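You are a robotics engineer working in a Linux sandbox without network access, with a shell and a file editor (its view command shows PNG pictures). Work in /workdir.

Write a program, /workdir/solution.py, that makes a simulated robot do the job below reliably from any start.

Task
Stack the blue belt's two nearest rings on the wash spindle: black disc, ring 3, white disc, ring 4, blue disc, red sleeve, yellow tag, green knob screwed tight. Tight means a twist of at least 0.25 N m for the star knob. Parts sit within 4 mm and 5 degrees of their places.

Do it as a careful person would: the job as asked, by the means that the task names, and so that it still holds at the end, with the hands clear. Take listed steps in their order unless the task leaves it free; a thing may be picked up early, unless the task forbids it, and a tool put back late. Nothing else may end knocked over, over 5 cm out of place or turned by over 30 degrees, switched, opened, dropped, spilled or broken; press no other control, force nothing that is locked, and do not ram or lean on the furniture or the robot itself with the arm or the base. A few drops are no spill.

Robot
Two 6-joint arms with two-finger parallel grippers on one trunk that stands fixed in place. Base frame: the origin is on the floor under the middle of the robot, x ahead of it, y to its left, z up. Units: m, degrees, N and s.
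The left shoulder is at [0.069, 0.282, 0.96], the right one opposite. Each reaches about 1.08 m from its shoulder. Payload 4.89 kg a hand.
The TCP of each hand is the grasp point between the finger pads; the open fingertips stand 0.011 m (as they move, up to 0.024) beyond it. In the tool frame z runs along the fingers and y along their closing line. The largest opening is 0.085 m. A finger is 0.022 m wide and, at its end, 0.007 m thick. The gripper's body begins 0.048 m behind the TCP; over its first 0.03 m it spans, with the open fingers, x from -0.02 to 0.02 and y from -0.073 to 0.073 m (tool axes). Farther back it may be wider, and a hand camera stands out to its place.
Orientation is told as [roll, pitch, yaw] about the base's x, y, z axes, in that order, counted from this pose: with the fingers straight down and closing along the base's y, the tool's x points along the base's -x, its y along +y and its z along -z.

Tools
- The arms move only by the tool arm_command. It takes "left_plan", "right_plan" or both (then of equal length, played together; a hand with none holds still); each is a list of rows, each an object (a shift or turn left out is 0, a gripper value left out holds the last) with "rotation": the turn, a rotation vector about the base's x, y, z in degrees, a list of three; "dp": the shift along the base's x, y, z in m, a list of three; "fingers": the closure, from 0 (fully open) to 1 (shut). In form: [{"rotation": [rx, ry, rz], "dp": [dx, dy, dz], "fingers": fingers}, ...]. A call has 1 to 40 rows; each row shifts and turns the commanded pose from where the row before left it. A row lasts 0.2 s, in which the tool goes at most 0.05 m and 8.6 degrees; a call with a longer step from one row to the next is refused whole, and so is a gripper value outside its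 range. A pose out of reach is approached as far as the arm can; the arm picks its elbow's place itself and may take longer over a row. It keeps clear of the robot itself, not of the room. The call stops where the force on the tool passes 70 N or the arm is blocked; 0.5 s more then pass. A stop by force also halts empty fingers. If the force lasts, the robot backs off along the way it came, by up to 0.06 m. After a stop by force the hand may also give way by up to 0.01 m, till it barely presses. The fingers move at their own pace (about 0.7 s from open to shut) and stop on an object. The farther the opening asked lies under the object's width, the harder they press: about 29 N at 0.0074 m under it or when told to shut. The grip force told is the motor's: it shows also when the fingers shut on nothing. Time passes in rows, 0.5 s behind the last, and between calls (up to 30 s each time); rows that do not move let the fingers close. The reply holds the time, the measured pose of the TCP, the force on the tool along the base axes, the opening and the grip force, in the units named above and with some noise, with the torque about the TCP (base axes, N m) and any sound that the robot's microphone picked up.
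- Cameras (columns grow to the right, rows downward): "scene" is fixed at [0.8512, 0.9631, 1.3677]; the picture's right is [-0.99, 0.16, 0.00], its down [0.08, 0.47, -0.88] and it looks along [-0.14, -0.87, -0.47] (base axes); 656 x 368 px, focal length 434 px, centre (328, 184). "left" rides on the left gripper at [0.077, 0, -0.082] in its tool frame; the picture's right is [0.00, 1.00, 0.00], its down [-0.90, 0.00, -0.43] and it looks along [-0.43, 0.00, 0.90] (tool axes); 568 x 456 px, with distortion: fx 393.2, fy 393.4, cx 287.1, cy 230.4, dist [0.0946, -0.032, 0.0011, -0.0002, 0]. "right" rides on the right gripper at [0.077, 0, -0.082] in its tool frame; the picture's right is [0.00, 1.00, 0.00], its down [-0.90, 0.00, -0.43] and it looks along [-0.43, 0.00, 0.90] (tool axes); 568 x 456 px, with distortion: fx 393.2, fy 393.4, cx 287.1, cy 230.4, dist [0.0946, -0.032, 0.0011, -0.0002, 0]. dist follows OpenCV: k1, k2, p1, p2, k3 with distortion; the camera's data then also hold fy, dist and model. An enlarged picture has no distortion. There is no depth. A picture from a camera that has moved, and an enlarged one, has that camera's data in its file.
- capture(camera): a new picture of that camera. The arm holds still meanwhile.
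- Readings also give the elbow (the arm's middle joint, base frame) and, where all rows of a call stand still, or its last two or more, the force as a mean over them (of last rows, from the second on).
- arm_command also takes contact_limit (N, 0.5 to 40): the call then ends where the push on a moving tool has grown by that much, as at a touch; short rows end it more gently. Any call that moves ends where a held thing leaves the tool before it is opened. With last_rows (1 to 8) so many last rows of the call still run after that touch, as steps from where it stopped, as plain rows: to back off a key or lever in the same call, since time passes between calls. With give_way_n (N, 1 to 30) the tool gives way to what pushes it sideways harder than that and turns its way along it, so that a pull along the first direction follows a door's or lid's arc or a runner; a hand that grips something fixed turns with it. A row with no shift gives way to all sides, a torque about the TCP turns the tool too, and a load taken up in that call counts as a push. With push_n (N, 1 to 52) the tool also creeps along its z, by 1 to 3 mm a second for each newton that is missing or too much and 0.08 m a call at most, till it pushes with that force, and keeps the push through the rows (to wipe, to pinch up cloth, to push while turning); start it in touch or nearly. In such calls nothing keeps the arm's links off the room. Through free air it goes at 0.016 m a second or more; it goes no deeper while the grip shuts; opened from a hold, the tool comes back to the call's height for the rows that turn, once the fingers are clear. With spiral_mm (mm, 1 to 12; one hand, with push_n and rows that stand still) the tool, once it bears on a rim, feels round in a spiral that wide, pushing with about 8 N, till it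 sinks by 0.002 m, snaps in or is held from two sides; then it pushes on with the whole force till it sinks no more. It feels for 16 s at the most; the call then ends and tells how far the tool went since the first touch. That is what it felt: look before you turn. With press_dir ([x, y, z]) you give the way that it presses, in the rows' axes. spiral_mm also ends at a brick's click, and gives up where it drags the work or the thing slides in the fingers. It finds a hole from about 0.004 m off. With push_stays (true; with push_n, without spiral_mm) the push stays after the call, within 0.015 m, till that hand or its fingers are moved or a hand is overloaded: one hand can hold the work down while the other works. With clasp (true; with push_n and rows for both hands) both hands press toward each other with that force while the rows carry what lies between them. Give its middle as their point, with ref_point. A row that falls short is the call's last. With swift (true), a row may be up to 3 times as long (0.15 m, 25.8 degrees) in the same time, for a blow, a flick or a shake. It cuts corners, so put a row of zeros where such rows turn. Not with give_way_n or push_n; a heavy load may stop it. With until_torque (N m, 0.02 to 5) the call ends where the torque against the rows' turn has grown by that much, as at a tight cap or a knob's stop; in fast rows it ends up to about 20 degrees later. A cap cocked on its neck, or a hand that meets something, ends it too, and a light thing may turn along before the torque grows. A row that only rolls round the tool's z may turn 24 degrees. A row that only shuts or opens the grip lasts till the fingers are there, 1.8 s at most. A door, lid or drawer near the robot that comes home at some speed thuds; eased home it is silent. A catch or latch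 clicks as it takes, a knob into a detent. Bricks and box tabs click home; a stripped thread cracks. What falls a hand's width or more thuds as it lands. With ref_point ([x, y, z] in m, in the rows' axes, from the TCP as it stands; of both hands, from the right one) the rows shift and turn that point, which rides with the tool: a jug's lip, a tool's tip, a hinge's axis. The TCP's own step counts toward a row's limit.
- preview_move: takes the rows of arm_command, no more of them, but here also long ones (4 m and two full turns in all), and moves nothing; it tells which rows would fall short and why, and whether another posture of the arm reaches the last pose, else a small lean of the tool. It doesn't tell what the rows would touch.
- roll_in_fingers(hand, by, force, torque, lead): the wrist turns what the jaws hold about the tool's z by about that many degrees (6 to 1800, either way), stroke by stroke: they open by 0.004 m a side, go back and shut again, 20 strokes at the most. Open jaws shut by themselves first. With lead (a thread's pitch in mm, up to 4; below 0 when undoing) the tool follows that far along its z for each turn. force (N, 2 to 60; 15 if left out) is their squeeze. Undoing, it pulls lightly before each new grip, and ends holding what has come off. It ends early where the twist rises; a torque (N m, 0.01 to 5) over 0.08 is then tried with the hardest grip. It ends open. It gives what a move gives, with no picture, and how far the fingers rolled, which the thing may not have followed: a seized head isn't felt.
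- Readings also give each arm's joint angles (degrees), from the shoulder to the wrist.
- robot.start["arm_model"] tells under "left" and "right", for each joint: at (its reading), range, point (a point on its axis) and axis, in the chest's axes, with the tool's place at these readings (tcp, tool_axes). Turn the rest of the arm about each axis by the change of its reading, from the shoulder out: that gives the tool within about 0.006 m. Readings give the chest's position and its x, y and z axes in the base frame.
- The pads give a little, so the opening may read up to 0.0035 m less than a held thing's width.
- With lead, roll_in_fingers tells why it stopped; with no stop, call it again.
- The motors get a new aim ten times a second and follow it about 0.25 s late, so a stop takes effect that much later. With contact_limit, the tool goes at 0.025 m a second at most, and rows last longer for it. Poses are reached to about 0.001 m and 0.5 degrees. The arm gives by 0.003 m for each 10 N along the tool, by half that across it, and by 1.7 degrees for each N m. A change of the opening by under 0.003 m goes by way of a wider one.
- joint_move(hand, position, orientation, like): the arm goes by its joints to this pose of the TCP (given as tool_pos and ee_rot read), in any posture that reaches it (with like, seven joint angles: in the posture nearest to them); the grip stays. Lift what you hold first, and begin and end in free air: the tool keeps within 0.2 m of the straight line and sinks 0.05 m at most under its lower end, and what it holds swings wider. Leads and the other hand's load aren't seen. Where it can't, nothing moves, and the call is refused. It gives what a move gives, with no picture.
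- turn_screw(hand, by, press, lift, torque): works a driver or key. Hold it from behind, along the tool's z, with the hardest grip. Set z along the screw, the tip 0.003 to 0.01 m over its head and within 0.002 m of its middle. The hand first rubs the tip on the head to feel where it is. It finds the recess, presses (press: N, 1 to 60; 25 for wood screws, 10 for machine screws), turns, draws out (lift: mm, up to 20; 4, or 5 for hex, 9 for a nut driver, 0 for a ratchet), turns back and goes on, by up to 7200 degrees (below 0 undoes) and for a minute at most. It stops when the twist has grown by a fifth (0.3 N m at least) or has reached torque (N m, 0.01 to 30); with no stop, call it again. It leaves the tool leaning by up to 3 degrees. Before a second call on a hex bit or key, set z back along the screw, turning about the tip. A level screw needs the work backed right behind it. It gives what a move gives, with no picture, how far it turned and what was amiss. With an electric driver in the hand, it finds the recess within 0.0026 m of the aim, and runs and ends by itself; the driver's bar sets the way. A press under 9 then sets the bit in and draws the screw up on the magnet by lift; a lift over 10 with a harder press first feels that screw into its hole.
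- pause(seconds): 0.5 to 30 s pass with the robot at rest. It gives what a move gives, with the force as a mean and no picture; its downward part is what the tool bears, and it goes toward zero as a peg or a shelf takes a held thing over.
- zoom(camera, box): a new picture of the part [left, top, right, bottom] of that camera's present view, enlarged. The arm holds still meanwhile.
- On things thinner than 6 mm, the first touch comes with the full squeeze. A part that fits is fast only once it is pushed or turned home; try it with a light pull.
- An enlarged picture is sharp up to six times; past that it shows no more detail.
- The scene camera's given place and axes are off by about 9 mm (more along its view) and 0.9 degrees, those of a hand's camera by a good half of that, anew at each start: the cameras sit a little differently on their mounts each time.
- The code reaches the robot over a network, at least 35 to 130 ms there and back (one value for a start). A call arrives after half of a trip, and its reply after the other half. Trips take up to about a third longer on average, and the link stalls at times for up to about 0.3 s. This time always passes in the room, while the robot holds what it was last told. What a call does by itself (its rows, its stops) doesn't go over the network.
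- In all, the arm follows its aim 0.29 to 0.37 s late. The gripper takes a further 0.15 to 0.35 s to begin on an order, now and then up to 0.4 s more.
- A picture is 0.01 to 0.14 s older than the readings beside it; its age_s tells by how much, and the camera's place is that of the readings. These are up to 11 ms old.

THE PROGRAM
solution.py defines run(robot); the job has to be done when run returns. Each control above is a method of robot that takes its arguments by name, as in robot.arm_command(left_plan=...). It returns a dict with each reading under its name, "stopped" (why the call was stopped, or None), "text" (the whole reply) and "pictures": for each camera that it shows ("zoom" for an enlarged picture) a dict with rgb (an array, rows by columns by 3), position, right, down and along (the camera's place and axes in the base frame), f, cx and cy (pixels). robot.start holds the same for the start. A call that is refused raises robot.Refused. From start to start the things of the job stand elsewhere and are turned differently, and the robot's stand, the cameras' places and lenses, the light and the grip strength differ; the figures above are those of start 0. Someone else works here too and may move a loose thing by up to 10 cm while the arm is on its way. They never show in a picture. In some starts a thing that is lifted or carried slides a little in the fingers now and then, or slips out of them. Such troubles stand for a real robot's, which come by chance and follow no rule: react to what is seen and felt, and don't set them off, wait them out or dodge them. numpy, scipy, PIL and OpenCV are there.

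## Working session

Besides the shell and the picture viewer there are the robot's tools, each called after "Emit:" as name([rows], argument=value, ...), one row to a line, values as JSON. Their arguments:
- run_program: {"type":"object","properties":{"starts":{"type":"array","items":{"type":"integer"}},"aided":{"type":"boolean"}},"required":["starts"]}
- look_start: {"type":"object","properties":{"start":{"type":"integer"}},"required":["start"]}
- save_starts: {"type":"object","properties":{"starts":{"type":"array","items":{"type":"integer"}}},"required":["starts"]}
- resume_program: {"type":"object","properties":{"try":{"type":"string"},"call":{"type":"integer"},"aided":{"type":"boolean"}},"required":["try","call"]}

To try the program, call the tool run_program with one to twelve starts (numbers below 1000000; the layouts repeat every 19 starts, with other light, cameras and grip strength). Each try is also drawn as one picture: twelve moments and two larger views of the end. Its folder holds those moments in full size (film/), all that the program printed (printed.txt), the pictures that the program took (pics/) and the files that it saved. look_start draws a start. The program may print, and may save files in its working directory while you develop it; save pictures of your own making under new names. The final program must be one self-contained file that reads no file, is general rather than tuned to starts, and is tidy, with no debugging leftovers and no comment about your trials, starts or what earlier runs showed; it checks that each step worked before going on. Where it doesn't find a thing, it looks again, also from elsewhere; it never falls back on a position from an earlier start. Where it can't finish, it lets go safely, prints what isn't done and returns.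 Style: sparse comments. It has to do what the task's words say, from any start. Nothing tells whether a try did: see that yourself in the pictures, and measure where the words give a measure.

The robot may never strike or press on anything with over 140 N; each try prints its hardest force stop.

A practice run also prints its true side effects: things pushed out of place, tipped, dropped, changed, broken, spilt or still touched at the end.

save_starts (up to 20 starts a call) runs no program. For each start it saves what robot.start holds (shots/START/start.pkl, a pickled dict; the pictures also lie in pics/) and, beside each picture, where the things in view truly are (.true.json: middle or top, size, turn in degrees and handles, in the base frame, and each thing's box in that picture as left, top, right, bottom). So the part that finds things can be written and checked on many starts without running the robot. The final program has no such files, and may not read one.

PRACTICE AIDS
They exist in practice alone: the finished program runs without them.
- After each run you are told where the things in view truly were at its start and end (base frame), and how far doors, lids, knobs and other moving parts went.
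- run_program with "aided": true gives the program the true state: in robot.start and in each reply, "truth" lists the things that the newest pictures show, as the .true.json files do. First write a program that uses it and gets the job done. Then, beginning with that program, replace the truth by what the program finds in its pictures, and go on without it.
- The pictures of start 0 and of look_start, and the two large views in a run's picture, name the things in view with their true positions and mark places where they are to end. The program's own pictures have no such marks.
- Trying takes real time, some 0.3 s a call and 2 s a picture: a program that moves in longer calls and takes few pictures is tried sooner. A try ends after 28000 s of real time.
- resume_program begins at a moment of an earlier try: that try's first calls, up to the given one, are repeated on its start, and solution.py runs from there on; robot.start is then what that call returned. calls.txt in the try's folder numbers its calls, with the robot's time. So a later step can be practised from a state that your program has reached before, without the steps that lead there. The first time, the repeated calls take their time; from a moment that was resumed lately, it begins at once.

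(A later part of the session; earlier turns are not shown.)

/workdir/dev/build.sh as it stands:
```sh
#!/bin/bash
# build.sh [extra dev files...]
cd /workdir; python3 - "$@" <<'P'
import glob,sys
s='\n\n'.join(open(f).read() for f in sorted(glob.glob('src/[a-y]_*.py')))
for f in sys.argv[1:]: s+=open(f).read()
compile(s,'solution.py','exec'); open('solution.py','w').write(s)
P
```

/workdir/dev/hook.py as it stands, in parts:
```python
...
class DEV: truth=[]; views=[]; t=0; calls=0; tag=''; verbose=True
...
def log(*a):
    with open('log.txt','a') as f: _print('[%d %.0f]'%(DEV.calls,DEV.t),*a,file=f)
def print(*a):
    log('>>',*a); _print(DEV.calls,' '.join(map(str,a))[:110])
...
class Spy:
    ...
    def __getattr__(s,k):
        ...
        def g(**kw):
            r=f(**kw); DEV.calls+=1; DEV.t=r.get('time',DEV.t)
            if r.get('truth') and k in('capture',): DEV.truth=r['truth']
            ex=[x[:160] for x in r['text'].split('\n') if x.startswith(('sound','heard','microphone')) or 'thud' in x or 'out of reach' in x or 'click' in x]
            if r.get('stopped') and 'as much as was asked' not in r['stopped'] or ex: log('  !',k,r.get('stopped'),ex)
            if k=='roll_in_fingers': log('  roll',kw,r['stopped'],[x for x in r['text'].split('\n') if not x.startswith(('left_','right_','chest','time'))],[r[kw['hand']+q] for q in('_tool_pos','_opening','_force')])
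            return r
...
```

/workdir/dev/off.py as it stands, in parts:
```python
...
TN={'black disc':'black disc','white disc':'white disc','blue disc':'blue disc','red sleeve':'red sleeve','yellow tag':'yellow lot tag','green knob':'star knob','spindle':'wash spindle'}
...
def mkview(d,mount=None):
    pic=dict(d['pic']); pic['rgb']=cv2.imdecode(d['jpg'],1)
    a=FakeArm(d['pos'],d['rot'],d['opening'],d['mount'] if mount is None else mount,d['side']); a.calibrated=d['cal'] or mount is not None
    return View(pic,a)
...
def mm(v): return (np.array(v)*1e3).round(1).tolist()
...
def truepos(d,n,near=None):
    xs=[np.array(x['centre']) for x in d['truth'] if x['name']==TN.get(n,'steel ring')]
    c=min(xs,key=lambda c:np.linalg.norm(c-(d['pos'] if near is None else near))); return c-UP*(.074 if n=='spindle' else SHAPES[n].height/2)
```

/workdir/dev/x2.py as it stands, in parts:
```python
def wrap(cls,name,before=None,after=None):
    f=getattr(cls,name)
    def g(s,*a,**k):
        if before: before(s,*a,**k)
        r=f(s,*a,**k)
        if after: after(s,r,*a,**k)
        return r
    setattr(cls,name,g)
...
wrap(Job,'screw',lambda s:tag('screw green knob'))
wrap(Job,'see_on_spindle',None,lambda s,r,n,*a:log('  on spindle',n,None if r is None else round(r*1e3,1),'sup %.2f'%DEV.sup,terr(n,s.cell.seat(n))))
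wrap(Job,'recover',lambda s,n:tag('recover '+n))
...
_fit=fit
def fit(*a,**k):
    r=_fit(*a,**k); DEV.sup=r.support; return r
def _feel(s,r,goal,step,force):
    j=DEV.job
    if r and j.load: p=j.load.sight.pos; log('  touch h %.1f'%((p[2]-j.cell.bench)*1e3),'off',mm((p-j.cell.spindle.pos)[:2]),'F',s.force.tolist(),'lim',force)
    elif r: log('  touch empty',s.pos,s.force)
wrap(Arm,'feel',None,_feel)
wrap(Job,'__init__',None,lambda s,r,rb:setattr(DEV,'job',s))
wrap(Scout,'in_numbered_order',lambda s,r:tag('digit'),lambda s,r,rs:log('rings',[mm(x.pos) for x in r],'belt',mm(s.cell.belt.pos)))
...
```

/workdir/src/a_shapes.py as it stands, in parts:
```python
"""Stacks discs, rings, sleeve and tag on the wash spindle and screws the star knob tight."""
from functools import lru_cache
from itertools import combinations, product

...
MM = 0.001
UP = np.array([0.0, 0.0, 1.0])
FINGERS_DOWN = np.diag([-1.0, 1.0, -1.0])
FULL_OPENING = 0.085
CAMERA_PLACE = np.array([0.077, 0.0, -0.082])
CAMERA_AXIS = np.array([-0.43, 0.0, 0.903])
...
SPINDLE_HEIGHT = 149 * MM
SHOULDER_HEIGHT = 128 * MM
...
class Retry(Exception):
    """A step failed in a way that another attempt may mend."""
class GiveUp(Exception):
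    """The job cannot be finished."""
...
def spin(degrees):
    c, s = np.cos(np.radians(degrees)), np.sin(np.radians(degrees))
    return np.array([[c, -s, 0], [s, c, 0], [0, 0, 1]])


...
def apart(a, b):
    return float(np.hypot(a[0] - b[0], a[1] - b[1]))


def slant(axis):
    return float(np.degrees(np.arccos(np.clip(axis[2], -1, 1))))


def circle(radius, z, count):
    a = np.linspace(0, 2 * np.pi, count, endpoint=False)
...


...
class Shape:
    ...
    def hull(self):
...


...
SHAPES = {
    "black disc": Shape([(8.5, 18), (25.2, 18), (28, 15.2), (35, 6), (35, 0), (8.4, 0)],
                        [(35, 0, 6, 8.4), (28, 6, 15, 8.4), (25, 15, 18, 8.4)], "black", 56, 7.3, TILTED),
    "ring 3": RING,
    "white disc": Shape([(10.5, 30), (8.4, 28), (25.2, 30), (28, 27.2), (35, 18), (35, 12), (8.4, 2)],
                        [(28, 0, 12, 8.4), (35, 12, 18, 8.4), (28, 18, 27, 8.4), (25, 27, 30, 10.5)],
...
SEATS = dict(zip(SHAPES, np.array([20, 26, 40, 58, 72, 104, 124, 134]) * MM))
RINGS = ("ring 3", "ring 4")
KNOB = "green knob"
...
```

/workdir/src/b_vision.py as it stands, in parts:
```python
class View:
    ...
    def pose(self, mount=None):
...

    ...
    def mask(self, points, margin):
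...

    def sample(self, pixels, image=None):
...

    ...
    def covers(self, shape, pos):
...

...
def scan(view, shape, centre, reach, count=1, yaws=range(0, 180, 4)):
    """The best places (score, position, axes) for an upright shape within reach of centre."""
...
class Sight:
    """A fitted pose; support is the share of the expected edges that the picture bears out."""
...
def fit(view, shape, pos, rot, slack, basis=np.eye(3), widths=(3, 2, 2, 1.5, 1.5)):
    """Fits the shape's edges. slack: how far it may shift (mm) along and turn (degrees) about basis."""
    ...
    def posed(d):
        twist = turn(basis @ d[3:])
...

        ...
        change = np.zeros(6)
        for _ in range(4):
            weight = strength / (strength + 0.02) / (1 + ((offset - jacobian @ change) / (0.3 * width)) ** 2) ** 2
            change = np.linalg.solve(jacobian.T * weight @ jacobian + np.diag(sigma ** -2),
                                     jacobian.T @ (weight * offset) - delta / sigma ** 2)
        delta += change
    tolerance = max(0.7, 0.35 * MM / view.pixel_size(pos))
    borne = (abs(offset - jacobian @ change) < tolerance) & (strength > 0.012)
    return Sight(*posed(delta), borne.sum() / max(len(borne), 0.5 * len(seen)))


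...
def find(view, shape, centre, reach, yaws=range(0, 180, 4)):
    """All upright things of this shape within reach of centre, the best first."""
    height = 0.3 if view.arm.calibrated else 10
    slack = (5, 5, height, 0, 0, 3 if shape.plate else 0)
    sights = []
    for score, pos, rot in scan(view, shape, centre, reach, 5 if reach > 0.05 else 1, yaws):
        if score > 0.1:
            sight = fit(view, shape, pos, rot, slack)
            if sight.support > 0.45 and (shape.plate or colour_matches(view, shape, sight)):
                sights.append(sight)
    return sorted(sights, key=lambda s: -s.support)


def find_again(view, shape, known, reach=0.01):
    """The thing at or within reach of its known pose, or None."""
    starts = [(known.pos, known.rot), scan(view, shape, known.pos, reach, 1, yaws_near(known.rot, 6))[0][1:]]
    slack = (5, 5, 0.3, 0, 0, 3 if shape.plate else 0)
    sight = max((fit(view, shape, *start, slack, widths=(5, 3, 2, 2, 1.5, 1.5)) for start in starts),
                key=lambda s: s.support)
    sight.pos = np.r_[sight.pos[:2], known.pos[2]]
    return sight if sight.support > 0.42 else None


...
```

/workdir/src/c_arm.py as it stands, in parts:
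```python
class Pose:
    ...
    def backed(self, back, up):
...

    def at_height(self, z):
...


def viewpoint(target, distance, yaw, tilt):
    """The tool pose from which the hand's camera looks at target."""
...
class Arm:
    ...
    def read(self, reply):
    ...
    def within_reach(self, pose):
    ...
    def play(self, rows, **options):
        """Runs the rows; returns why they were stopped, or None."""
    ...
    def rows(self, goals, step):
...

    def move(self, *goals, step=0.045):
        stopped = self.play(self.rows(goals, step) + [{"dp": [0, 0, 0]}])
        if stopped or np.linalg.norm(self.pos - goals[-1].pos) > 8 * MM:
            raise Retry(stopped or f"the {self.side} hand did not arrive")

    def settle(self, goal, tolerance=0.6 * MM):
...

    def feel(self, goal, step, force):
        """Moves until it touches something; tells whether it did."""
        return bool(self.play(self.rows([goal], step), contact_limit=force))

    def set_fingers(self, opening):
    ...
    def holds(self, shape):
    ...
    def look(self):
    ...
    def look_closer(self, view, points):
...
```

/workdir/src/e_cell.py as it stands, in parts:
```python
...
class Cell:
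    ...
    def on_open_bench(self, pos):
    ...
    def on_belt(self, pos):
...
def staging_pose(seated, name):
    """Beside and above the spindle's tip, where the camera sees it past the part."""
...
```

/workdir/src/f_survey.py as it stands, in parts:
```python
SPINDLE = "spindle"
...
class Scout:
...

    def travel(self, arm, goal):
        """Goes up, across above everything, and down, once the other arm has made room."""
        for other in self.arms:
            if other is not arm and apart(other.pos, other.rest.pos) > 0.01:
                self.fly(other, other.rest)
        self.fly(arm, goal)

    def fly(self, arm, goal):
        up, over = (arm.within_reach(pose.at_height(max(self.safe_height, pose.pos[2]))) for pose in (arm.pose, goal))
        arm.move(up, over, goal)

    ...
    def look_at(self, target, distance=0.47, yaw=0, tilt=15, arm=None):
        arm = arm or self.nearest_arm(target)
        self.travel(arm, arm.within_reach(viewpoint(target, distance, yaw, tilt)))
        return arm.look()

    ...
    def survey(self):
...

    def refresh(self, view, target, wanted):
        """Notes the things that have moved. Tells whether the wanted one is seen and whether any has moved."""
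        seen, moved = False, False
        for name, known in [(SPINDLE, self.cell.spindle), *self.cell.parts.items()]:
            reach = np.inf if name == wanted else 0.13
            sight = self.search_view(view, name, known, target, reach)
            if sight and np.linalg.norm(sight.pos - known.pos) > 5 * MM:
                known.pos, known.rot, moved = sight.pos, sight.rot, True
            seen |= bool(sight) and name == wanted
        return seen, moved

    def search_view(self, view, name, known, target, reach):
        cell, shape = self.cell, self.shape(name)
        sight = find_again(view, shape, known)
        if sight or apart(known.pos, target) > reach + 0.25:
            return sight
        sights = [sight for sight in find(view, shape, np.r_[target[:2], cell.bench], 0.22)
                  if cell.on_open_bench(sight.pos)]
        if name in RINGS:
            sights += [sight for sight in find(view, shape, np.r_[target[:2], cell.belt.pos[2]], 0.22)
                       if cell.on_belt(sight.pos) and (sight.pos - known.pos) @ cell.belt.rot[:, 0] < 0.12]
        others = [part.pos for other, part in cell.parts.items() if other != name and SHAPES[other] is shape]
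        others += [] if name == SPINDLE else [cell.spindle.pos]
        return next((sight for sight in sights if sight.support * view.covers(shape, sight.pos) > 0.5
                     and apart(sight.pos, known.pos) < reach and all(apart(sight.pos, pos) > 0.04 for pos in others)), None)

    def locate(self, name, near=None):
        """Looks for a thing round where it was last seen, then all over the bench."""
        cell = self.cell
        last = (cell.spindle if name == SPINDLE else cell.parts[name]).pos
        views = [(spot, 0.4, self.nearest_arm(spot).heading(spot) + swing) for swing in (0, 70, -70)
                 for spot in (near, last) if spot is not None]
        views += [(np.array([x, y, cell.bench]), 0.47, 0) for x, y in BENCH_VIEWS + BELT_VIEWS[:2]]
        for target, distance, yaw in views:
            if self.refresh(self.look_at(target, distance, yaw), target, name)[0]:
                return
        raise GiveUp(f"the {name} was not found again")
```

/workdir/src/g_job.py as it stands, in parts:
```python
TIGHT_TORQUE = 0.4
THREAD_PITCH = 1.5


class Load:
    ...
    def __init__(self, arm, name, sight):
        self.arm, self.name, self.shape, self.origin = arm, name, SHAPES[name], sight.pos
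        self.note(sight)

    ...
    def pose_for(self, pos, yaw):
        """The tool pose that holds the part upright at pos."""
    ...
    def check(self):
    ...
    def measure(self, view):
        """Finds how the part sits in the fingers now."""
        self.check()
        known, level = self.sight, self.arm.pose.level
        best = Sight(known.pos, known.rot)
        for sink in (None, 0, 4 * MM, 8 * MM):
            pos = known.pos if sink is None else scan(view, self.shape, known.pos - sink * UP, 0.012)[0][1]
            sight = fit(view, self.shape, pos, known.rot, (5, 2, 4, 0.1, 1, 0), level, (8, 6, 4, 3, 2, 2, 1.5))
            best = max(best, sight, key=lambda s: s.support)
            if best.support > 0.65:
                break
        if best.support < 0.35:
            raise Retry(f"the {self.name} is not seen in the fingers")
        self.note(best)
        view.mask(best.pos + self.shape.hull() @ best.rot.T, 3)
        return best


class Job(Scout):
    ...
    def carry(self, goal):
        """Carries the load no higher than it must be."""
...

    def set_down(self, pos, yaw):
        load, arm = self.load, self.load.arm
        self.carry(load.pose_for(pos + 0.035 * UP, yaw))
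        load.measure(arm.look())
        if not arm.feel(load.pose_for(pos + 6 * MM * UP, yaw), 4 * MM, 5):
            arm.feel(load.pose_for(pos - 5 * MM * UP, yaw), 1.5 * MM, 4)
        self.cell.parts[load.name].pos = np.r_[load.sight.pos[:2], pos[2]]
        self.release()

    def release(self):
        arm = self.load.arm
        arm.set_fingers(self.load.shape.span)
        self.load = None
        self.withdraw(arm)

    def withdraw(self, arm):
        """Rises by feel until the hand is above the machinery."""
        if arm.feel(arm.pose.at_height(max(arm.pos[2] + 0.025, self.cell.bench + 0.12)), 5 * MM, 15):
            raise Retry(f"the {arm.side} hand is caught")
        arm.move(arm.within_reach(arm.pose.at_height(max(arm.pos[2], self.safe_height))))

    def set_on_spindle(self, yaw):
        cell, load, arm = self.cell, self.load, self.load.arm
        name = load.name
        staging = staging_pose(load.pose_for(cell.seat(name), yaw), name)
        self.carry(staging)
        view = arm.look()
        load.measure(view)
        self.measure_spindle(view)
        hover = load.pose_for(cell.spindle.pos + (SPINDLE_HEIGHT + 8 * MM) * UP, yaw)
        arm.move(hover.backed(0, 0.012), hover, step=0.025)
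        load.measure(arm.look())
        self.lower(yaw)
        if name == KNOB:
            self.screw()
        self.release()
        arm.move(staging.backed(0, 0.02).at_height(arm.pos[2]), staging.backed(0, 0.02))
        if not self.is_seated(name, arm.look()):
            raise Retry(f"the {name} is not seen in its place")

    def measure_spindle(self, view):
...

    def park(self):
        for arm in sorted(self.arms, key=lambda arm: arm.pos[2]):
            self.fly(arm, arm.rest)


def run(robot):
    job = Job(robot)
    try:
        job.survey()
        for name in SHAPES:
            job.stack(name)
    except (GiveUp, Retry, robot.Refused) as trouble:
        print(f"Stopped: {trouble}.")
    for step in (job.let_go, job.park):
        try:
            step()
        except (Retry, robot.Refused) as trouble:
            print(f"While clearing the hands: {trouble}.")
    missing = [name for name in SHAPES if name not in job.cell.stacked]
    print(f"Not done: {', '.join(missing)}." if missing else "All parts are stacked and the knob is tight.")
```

View /tmp/m.png

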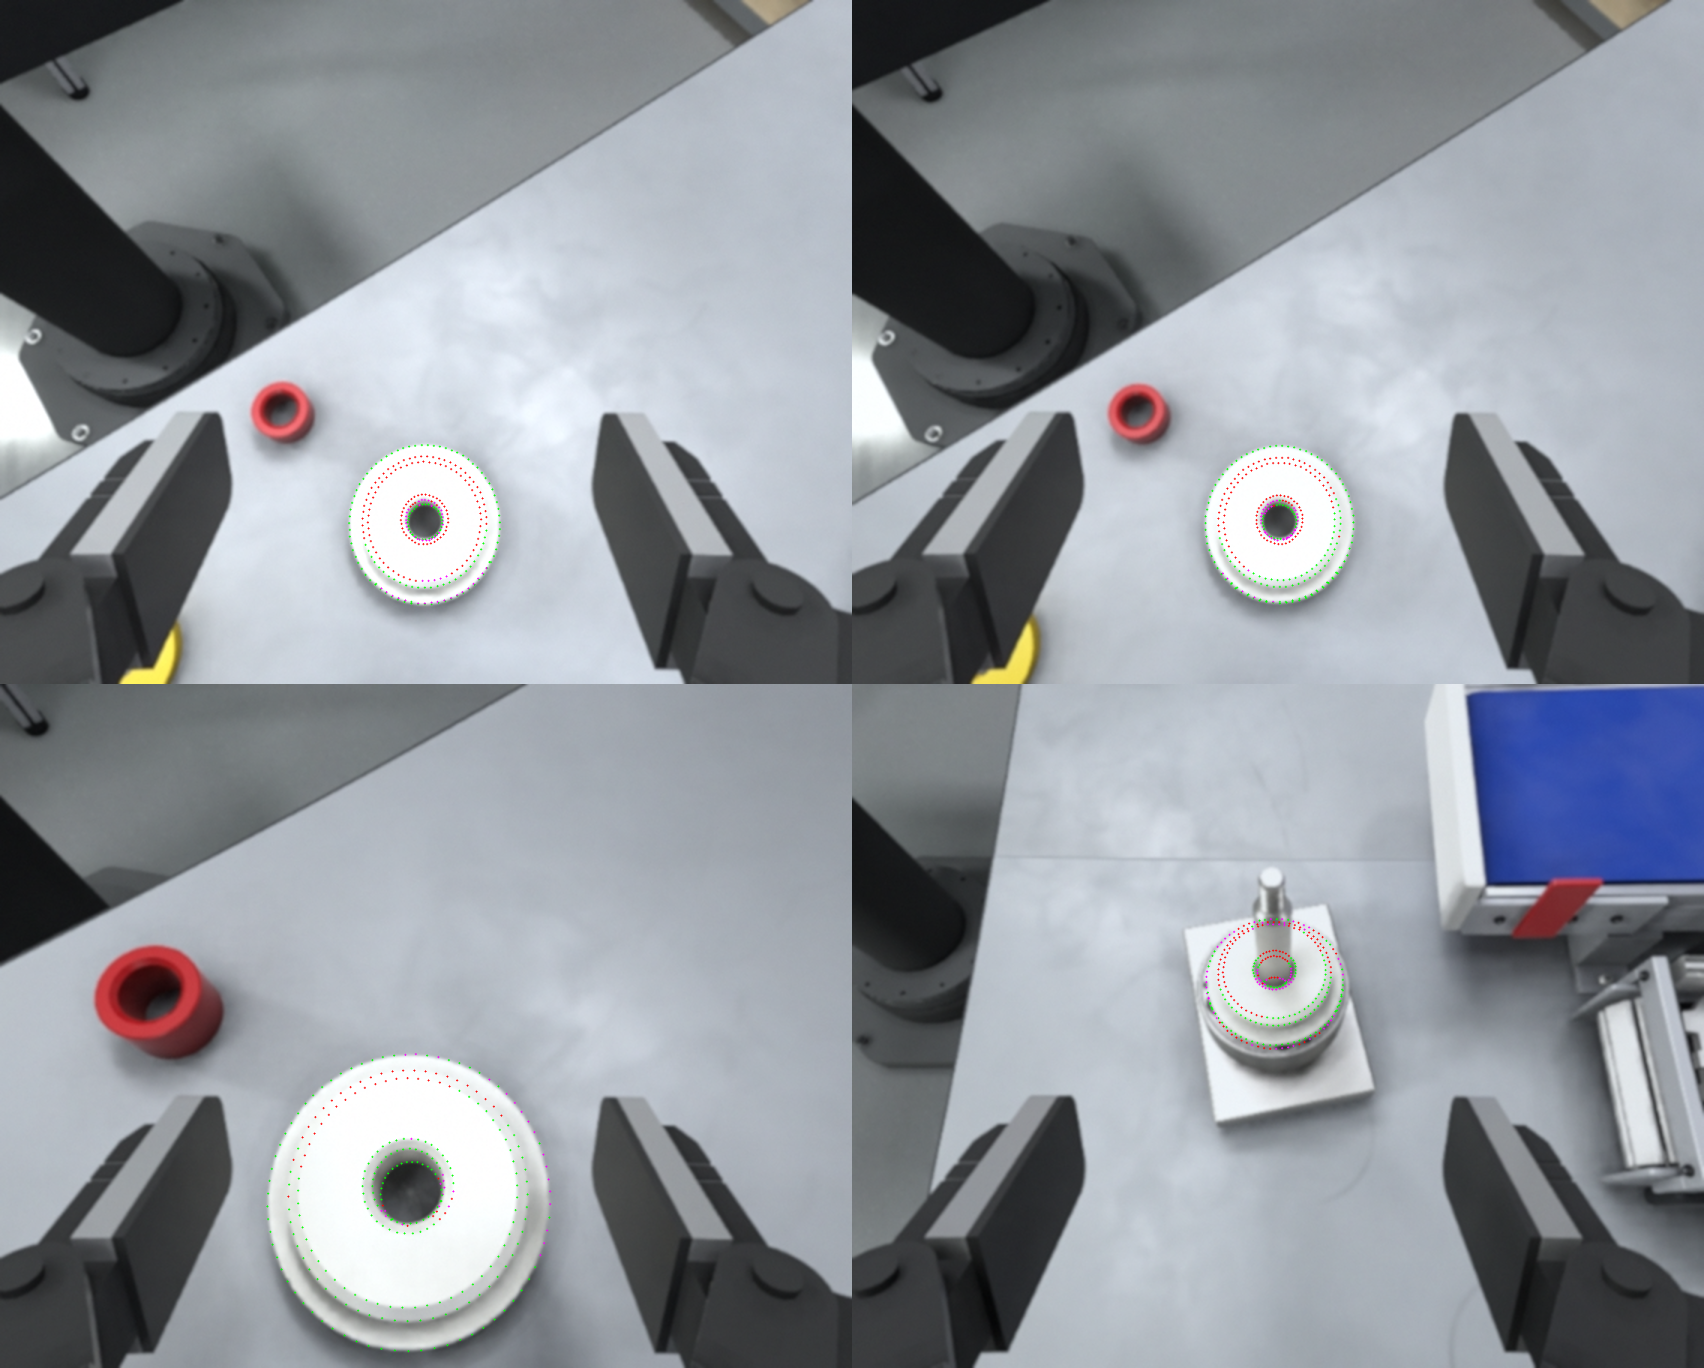

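```bash
cd /workdir; python3 - <<'E'
def sub(f,a,b):
    s=open(f).read(); assert s.count(a)==1,(f,a,s.count(a)); open(f,'w').write(s.replace(a,b))
f='src/b_vision.py'
sub(f,'''    return Sight(*posed(delta), borne.sum() / max(len(borne), 0.5 * len(seen)))''',
'''    overexposed = ~borne & (view.sample(pixels, view.rgb).min(1) > 245)
    return Sight(*posed(delta), borne.sum() / max(len(borne) - overexposed.sum(), 0.5 * len(seen)))''')
sub(f,'''def find_again(view, shape, known, reach=0.01):
    """The thing at or within reach of its known pose, or None."""
    starts = [(known.pos, known.rot), scan(view, shape, known.pos, reach, 1,''','''def find_again(view, shape, known):
    """The thing at or close to its known pose, or None."""
    starts = [(known.pos, known.rot), scan(view, shape, known.pos, 0.01, 1,''')
sub(f,'sight.support > 0.42 else','sight.support > 0.34 else')
f='src/c_arm.py'
sub(f,'''    def move(self, *goals, step=0.045):
        stopped = self.play(self.rows(goals, step) + [{"dp": [0, 0, 0]}])
        if stopped or np.linalg.norm(self.pos - goals[-1].pos) > 8 * MM:''','''    def move(self, *goals, step=0.045, tolerance=8 * MM):
        stopped = self.play(self.rows(goals, step) + [STILL])
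        if stopped or np.linalg.norm(self.pos - goals[-1].pos) > tolerance:''')
sub(f,'''    def feel(self, goal, step, force):
        """Moves until it touches something; tells whether it did."""
        return bool(self.play(self.rows([goal], step), contact_limit=force))
''','''    def feel(self, goal, step, force, **options):
        """Moves until it touches something; tells whether it did."""
        return bool(self.play(self.rows([goal], step), contact_limit=force, **options))
''')
sub('src/a_shapes.py','FULL_OPENING = 0.085\n','STILL = {"dp": [0, 0, 0]}\nFULL_OPENING = 0.085\n')
f='src/f_survey.py'
sub(f,'''    def travel(self, arm, goal):''','''    def travel(self, arm, goal, tolerance=8 * MM):''')
sub(f,'''        self.fly(arm, goal)

    def fly(self, arm, goal):''','''        self.fly(arm, goal, tolerance)

    def fly(self, arm, goal, tolerance=0.03):''')
sub(f,"arm.move(up, over, goal)","arm.move(up, over, goal, tolerance=tolerance)")
sub(f,"if other is not arm and apart(other.pos, other.rest.pos) > 0.01:","if other is not arm and apart(other.pos, other.rest.pos) > 0.03:")
sub(f,"viewpoint(target, distance, yaw, tilt)))\n","viewpoint(target, distance, yaw, tilt)), tolerance=np.inf)\n")
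s=open(f).read()
a,b=s.index('    def refresh('),s.index('    def locate(')
s=s[:a]+'''    def refresh(self, view, target, wanted):
        """Notes the things that have moved. Tells whether the wanted one is seen and whether any has moved."""
        seen, moved = False, False
        for name, known in [(SPINDLE, self.cell.spindle), *self.cell.parts.items()]:
            sight = self.search_view(view, name, known, target, np.inf if name == wanted else 0.13)
            if sight and np.linalg.norm(sight.pos - known.pos) > 5 * MM:
                if view.covers(self.shape(name), sight.pos) < 0.6:
                    continue
                known.pos, known.rot, moved = sight.pos, sight.rot, True
            seen |= bool(sight) and name == wanted
        return seen, moved

    def search_view(self, view, name, known, target, reach):
        """The best match for a thing round target and within reach of its known place, or None."""
        cell, shape = self.cell, self.shape(name)
        in_place = find_again(view, shape, known)
        if (in_place and in_place.support > 0.6) or apart(known.pos, target) > reach + 0.25:
            return in_place
        sights = [sight for sight in find(view, shape, np.r_[target[:2], cell.bench], 0.22)
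                  if cell.on_open_bench(sight.pos)]
        if name in RINGS:
            sights += [sight for sight in find(view, shape, np.r_[target[:2], cell.belt.pos[2]], 0.22)
                       if cell.on_belt(sight.pos) and (sight.pos - known.pos) @ cell.belt.rot[:, 0] < 0.12]
        others = [part.pos for other, part in cell.parts.items() if other != name and SHAPES[other] is shape]
        others += [] if name == SPINDLE else [cell.spindle.pos]
        sights = [sight for sight in sights
                  if apart(sight.pos, known.pos) < reach and all(apart(sight.pos, pos) > 0.04 for pos in others)]
        return max(filter(None, [in_place, *sights]), key=lambda sight: sight.support, default=None)

'''+s[b:]
open(f,'w').write(s)

f='src/g_job.py'
sub(f,'THREAD_PITCH = 1.5\n','THREAD_PITCH = 1.5\nTHREAD_START = 143 * MM\n')
sub(f,'''        self.arm, self.name, self.shape, self.origin = arm, name, SHAPES[name], sight.pos
''','''        self.arm, self.name, self.shape = arm, name, SHAPES[name]
        self.origin, self.origin_yaw = sight.pos, arm.pose.yaw
''')
s=open(f).read()
a,b=s.index('    def set_down('),s.index('    def park(')
s=s[:a]+'''    def set_down(self, pos, yaw):
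        load, arm = self.load, self.load.arm
        self.carry(load.pose_for(pos + 0.035 * UP, yaw))
        with suppress(Retry):
            load.measure(arm.look())
        load.check()
        if not arm.feel(load.pose_for(pos + 6 * MM * UP, yaw), 4 * MM, 5):
            arm.feel(load.pose_for(pos - 0.012 * UP, yaw), 1.5 * MM, 4)
        self.cell.parts[load.name].pos = np.r_[load.sight.pos[:2], pos[2]]
        self.release()

    def release(self):
        arm = self.load.arm
        arm.set_fingers(self.load.shape.span)
        self.load = None
        self.withdraw(arm)

    def withdraw(self, arm):
        """Rises by feel until the hand is above the machinery."""
        height = max(arm.pos[2] + 0.025, self.cell.bench + 0.12)
        if arm.feel(arm.pose.at_height(height), 5 * MM, 15, give_way_n=3):
            raise Retry(f"the {arm.side} hand is caught")
        arm.move(arm.within_reach(arm.pose.at_height(max(arm.pos[2], self.safe_height))), tolerance=0.02)

    def set_on_spindle(self, yaw):
        cell, load, arm = self.cell, self.load, self.load.arm
        name = load.name
        staging = staging_pose(load.pose_for(cell.seat(name), yaw), name)
        self.carry(staging)
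        view = arm.look()
        load.measure(view)
        self.measure_spindle(view)
        above = cell.spindle.pos + (SPINDLE_HEIGHT + 8 * MM) * UP
        hover = load.pose_for(above, yaw)
        arm.move(hover.backed(0, 0.012), hover, step=0.025)
        load.measure(arm.look())
        arm.settle(load.pose_for(above, yaw))
        self.lower(yaw)
        if name == KNOB:
            self.screw()
        self.release()
        self.fly(arm, arm.within_reach(staging.backed(0, 0.02)))
        if not self.is_seated(name, arm.look()):
            raise Retry(f"the {name} is not seen in its place")

    def measure_spindle(self, view):
        known = self.cell.spindle
        sight = self.search_view(view, SPINDLE, known, known.pos, 0.13)
        if not sight or apart(sight.pos, known.pos) > 0.015:
            raise Retry("the spindle is not where it was")
        self.cell.spindle = sight

    def load_height(self):
        return self.load.sight.pos[2] - self.cell.bench

    def lower(self, yaw):
        """Lowers the load until it bears on its seat. Where it catches, the hand feels round for the way on."""
        load, arm = self.load, self.load.arm
        seat = THREAD_START if load.name == KNOB else SEATS[load.name]
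        for _ in range(5):
            self.descend(seat)
            if self.load_height() > seat + 1.5 * MM:
                arm.play([STILL] * 3, push_n=8, spiral_mm=5, press_dir=[0, 0, -1])
            load.check()
            if self.load_height() > seat + 3 * MM:
                load.measure(arm.look())
            if self.load_height() < seat + (7 if load.name in RINGS else 4) * MM:
                return
            centred = self.cell.spindle.pos + (self.load_height() + 3 * MM) * UP
            arm.feel(load.pose_for(centred, yaw), MM, 8, give_way_n=2)
        raise Retry(f"the {load.name} would not go down the spindle")

    def descend(self, seat):
        """Goes down to the first touch: gently over the shaft's shoulder and on to the seat, briskly between."""
        arm = self.load.arm
        for level, step, force in ((max(SHOULDER_HEIGHT - 8 * MM, seat + 8 * MM), 2 * MM, 4),
                                   (seat + 8 * MM, 4 * MM, 10), (seat - 0.015, 1.5 * MM, 6)):
            drop = self.load_height() - level
            if drop > 3 * MM and arm.feel(arm.pose.backed(0, -drop), step, force, give_way_n=2):
                return self.load.check()
        raise Retry(f"the {self.load.name} met no seat")

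    def rise_on_spindle(self, name, view, guesses=(0,)):
        """How far the part lies above its seat, or None if it is not seen there."""
        seat, shape = self.cell.seat(name), SHAPES[name]
        if name != KNOB:
            view = view.arm.look_closer(view, seat + shape.hull())
            view.mask(seat + np.vstack([circle(8 * MM, z, 12)[0] for z in (shape.height, SPINDLE_HEIGHT - SEATS[name])]), 1)
        sight = max((fit(view, shape, seat + guess * UP, np.eye(3), (1, 1, 4, 0, 0, 0), widths=widths)
                     for guess in guesses for widths in ((12, 8, 5, 3, 2, 1.5), (6, 4, 3, 2, 1.5))),
                    key=lambda s: s.support)
        return sight.pos[2] - seat[2] if sight.support > 0.45 else None

    def screw(self):
        """Turns the knob down until it is tight, checking by sight that it follows the thread."""
        load, arm = self.load, self.load.arm
        seated_grip = arm.pos[2] - (self.load_height() - SEATS[KNOB])
        for _ in range(7):
            reply = arm.read(self.robot.roll_in_fingers(hand=arm.side, by=1440, force=15, torque=TIGHT_TORQUE,
                                                        lead=THREAD_PITCH))
            resisted = "torque" in (reply["stopped"] or "")
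            rise = self.rise_on_spindle(KNOB, arm.look(), np.arange(0, 13, 3) * MM)
            if resisted:
                self.tight = rise is None or rise < 2.5 * MM
                break
            if rise is not None:
                arm.move(arm.pose.at_height(seated_grip + rise), step=2 * MM)
        if not self.tight:
            for _ in range(4):
                arm.read(self.robot.roll_in_fingers(hand=arm.side, by=-1440, force=25, lead=-THREAD_PITCH))
                if arm.holds(load.shape):
                    break
            raise Retry("the knob did not run down its thread")

    def is_seated(self, name, view):
        rise = self.rise_on_spindle(name, view)
        if rise is None or not -7 * MM < rise < 3.5 * MM or (name == KNOB and not self.tight):
            return False
        del self.cell.parts[name]
        self.cell.stacked += (name,)
        return True

    def let_go(self):
        """Puts back what is still held, unless it is stuck on the shaft, and lifts the open hands."""
        load = self.load
        if load and load.arm.holds(load.shape):
            arm, rise = load.arm, SPINDLE_HEIGHT + 0.01 - self.load_height()
            on_shaft = apart(load.sight.pos, self.cell.spindle.pos) < 0.03 and rise > 0
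            if on_shaft and arm.feel(arm.pose.backed(0, rise), 3 * MM, 12, give_way_n=2):
                self.release()
            else:
                self.set_down(load.origin, load.origin_yaw)
        self.load = None
        for arm in self.arms:
            if arm.pos[2] < self.safe_height - 0.01:
                self.withdraw(arm)
            arm.set_fingers(FULL_OPENING)

    def recover(self, name):
        cell, load = self.cell, self.load
        lost_at = np.r_[load.sight.pos[:2], cell.bench] if load and not load.arm.holds(load.shape) else None
        self.let_go()
        self.locate(SPINDLE)
        if not self.is_seated(name, self.look_at(cell.seat(name), 0.33, 0, -12)):
            self.locate(name, lost_at)

'''+s[b:]
open(f,'w').write(s)
sub('src/a_shapes.py','from functools import lru_cache\n','from contextlib import suppress\nfrom functools import lru_cache\n')
E
cat > /tmp/q.py <<'E'
exec(open('/workdir/dev/off.py').read())
# load measurement with rotation freedom
for run,calls in (('012_start13',(178,180,184,192,203,262,264,269,274,282,313,320,324,329)),('012_start18',(95,97,150,152,157,164))):
    V,ex=load(run)
    for d in V:
        if d['call'] not in calls: continue
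        n=d['tag'].split(' ',1)[1]; v=mkview(d); sh=SHAPES[n]; p=truepos(d,n)
        yaw=np.degrees(np.arctan2(-d['rot'][0,1],d['rot'][1,1])); L=spin(yaw)
        tt=[x.get('tilt') for x in d['truth'] if x['name']==TN.get(n)]
        out=[]
        for rs in (1,8):
            s=fit(v,sh,p,np.eye(3),(5,2,4,.1,rs,0),L,(8,6,4,3,2,2,1.5)); out.append('%.2f tilt %.1f %s'%(s.support,slant(s.rot[:,2]),mm((s.pos+s.rot[:,2]*sh.height/2-p-UP*sh.height/2)@L)))
        print(d['call'],n,tt,out)
E
python3 /tmp/q.py
```

```text
178 red sleeve [0] ['0.96 tilt 0.3 [-0.3, 0.3, -1.0]', '0.97 tilt 0.4 [-0.3, 0.3, -1.0]']
180 red sleeve [1] ['0.90 tilt 0.1 [0.3, 0.9, -0.2]', '0.91 tilt 0.2 [0.3, 0.9, -0.3]']
184 red sleeve [11] ['0.27 tilt 0.0 [-1.5, -0.4, -5.3]', '0.45 tilt 3.1 [-0.9, -0.2, -4.3]']
192 red sleeve [10] ['0.53 tilt 0.1 [-0.3, 0.3, 2.0]', '0.65 tilt 5.7 [0.8, 0.2, 2.9]']
203 red sleeve [3] ['0.82 tilt 0.8 [0.1, 0.7, 0.1]', '0.90 tilt 2.0 [0.3, 0.7, 0.3]']
262 yellow tag [0] ['0.67 tilt 0.0 [0.3, -0.4, 0.5]', '0.69 tilt 2.4 [0.3, -0.4, 0.7]']
264 yellow tag [0] ['0.86 tilt 0.1 [0.5, -0.0, -0.1]', '0.88 tilt 0.4 [0.5, -0.0, -0.0]']
269 yellow tag [0] ['0.70 tilt 0.4 [-0.3, -0.5, 2.4]', '0.70 tilt 1.7 [-0.2, -0.5, 2.5]']
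274 yellow tag [0] ['0.74 tilt 0.0 [0.9, -0.2, 1.7]', '0.77 tilt 3.3 [0.9, -0.4, 1.8]']
282 yellow tag [0] ['0.75 tilt 0.2 [0.8, -0.2, 2.0]', '0.72 tilt 2.9 [0.9, -0.4, 2.3]']
313 yellow tag [5] ['0.66 tilt 0.2 [0.7, -0.5, 1.1]', '0.69 tilt 4.6 [0.8, -0.4, 2.3]']
320 yellow tag [4] ['0.83 tilt 0.3 [0.2, -0.8, 1.6]', '0.69 tilt 3.1 [0.3, -0.9, 2.5]']
324 yellow tag [4] ['0.74 tilt 0.1 [0.2, -0.4, -0.3]', '0.70 tilt 4.3 [0.2, -0.3, 2.2]']
329 yellow tag [5] ['0.74 tilt 0.2 [0.1, -0.7, -0.6]', '0.70 tilt 1.8 [0.1, -0.6, -0.9]']
95 ring 3 [] ['0.55 tilt 0.1 [0.8, 0.4, -0.4]', '0.62 tilt 6.4 [0.5, 0.5, 0.2]']
97 ring 3 [] ['0.76 tilt 0.1 [1.3, 0.4, -0.5]', '0.88 tilt 0.3 [1.2, -0.2, -1.9]']
150 ring 4 [] ['0.89 tilt 0.1 [1.0, 0.1, -0.9]', '0.60 tilt 20.2 [0.8, 0.3, -0.4]']
152 ring 4 [] ['0.62 tilt 0.1 [0.6, 0.5, -0.0]', '0.70 tilt 13.8 [0.7, 0.4, 0.5]']
157 ring 4 [] ['0.56 tilt 0.1 [0.4, 0.3, -0.0]', '0.78 tilt 2.1 [1.0, -0.1, -1.6]']
164 ring 4 [] ['0.79 tilt 0.0 [-0.3, -0.3, -1.3]', '0.71 tilt 7.6 [-0.3, -0.2, -1.4]']
```

```bash
cd /workdir; cat > /tmp/q.py <<'E'
exec(open('/workdir/dev/off.py').read())
def old(view,sh,known,level):
    best=Sight(known,np.eye(3))
    for sink in (None,0,4*MM,8*MM):
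        pos=known if sink is None else scan(view,sh,known-sink*UP,.012)[0][1]
        s=fit(view,sh,pos,np.eye(3),(5,2,4,.1,1,0),level,(8,6,4,3,2,2,1.5)); best=max(best,s,key=lambda s:s.support)
        if best.support>.65: break
    return best
def new(view,sh,known,level,stop=.8,W=((8,6,4,3,2,2,1.5),(4,3,2,2,1.5)),pen=0.01):
    best=Sight(known,np.eye(3)); bs=0
    for sink in np.arange(0,13,2)*MM:
        p=known-sink*UP
        for pos,w in ((p,W[1]),(scan(view,sh,p,.012)[0][1],W[1])):
            s=fit(view,sh,pos,np.eye(3),(3,2,2,.1,1,0),level,w); sc=s.support-pen*abs(s.pos[2]-known[2])/MM
            if sc>bs: best,bs=s,sc
        if best.support>stop: break
    return best
cases=[]
for run in ('011','012_start10','012_start13','012_start18','012_start3'):
    V,ex=load(run); last=None
    for d in V:
        if d['tag'].startswith(('stage','hover')):
            n=d['tag'].split(' ',1)[1]; p=truepos(d,n)
            if p[2]<.95: continue
            yaw=np.degrees(np.arctan2(-d['rot'][0,1],d['rot'][1,1])); cases.append((n,mkview(d),p-.7*MM*UP,spin(yaw)))
print(len(cases))
for f in (old,new):
  for off in ((0,0,0),(0,0,6),(4,0,3)):
    t=time.time(); E=[(lambda s:(apart(s.pos,p)*1e3,abs(s.pos[2]-p[2])*1e3,s.support))(f(v,SHAPES[n],p+L@off*MM,L)) for n,v,p,L in cases]; E=np.array(E)
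    print(f.__name__,off,'xy',np.sort(E[:,0])[-4:].round(1),'z',np.sort(E[:,1])[-6:].round(1),'sup',np.sort(E[:,2])[:3].round(2),round(time.time()-t),flush=True)
E
python3 /tmp/q.py
```

```text
86
old (0, 0, 0) xy [1.3 1.3 1.4 1.8] z [1.5 1.6 1.7 1.7 1.9 2. ] sup [0.57 0.68 0.68] 1
old (0, 0, 6) xy [2.2 2.5 2.7 3.7] z [2.  2.3 2.3 2.6 2.9 3.4] sup [0.51 0.56 0.64] 2
old (4, 0, 3) xy [1.9 2.1 2.2 2.7] z [1.9 2.  2.2 2.3 3.4 5.9] sup [0.55 0.59 0.6 ] 4
new (0, 0, 0) xy [1.5 1.7 2.  2. ] z [1.5 1.5 1.7 1.8 1.8 1.8] sup [0.6  0.67 0.7 ] 9
new (0, 0, 6) xy [1.5 1.5 1.7 2.7] z [1.8 1.8 1.8 2.  2.  2.5] sup [0.62 0.69 0.71] 12
new (4, 0, 3) xy [1.5 1.7 2.2 2.7] z [1.7 1.7 1.8 1.8 2.  2.1] sup [0.59 0.6  0.69] 10
```

```bash
cd /workdir; python3 - <<'E'
f='src/g_job.py'
s=open(f).read()
a,b=s.index("        best = Sight(known.pos, known.rot)\n"),s.index("        if best.support < 0.35:")
s=s[:a]+'''        sights = []
        for sink in np.arange(0, 17, 2) * MM:
            sunk = known.pos - sink * UP
            sights += [fit(view, self.shape, pos, known.rot, (3, 2, 2, 0.1, 1, 0), level, (4, 3, 2, 2, 1.5))
                       for pos in (sunk, scan(view, self.shape, sunk, 0.012)[0][1])]
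            best = max(sights, key=lambda s: s.support - 0.01 * abs(s.pos[2] - known.pos[2]) / MM)
            if best.support > 0.8:
                break
'''+s[b:]
s=s.replace('''    try:
        job.survey()
        for name''','''    try:
        for _ in range(2):
            with suppress(Retry):
                job.survey()
                break
        else:
            raise GiveUp("the hands were stopped while looking round")
        for name''')
open(f,'w').write(s)
f='dev/x2.py'
s=open(f).read()
s=s.replace("'see_on_spindle'","'rise_on_spindle'").replace("def _feel(s,r,goal,step,force):","def _feel(s,r,goal,step,force,**k):")
s=s.replace("r=_fit(*a,**k); DEV.sup=r.support; return r","r=_fit(*a,**k); DEV.sup=max(DEV.sup,r.support); return r")
s=s.replace("wrap(Job,'rise_on_spindle',None,","DEV.sup=0\nwrap(Job,'rise_on_spindle',lambda *a:setattr(DEV,'sup',0),")
s=s.replace("wrap(Arm,'feel',None,_feel)","""wrap(Arm,'feel',None,_feel)
wrap(Arm,'play',None,lambda s,r,rows,**k:'spiral_mm' in k and log('  spiral h %.1f'%(DEV.job.load_height()*1e3),'off',mm((DEV.job.load.sight.pos-DEV.job.cell.spindle.pos)[:2]),r))""")
open(f,'w').write(s)
f='dev/hook.py'
s=open(f).read()
s=s.replace("if r.get('stopped') and 'as much as was asked' not in r['stopped'] or ex:","if r.get('stopped') and 'as much as was asked' not in r['stopped'] and 'spiral_mm' not in kw or ex:")
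open(f,'w').write(s)
E
dev/build.sh dev/hook.py dev/x2.py
```

```text
(no output)
```

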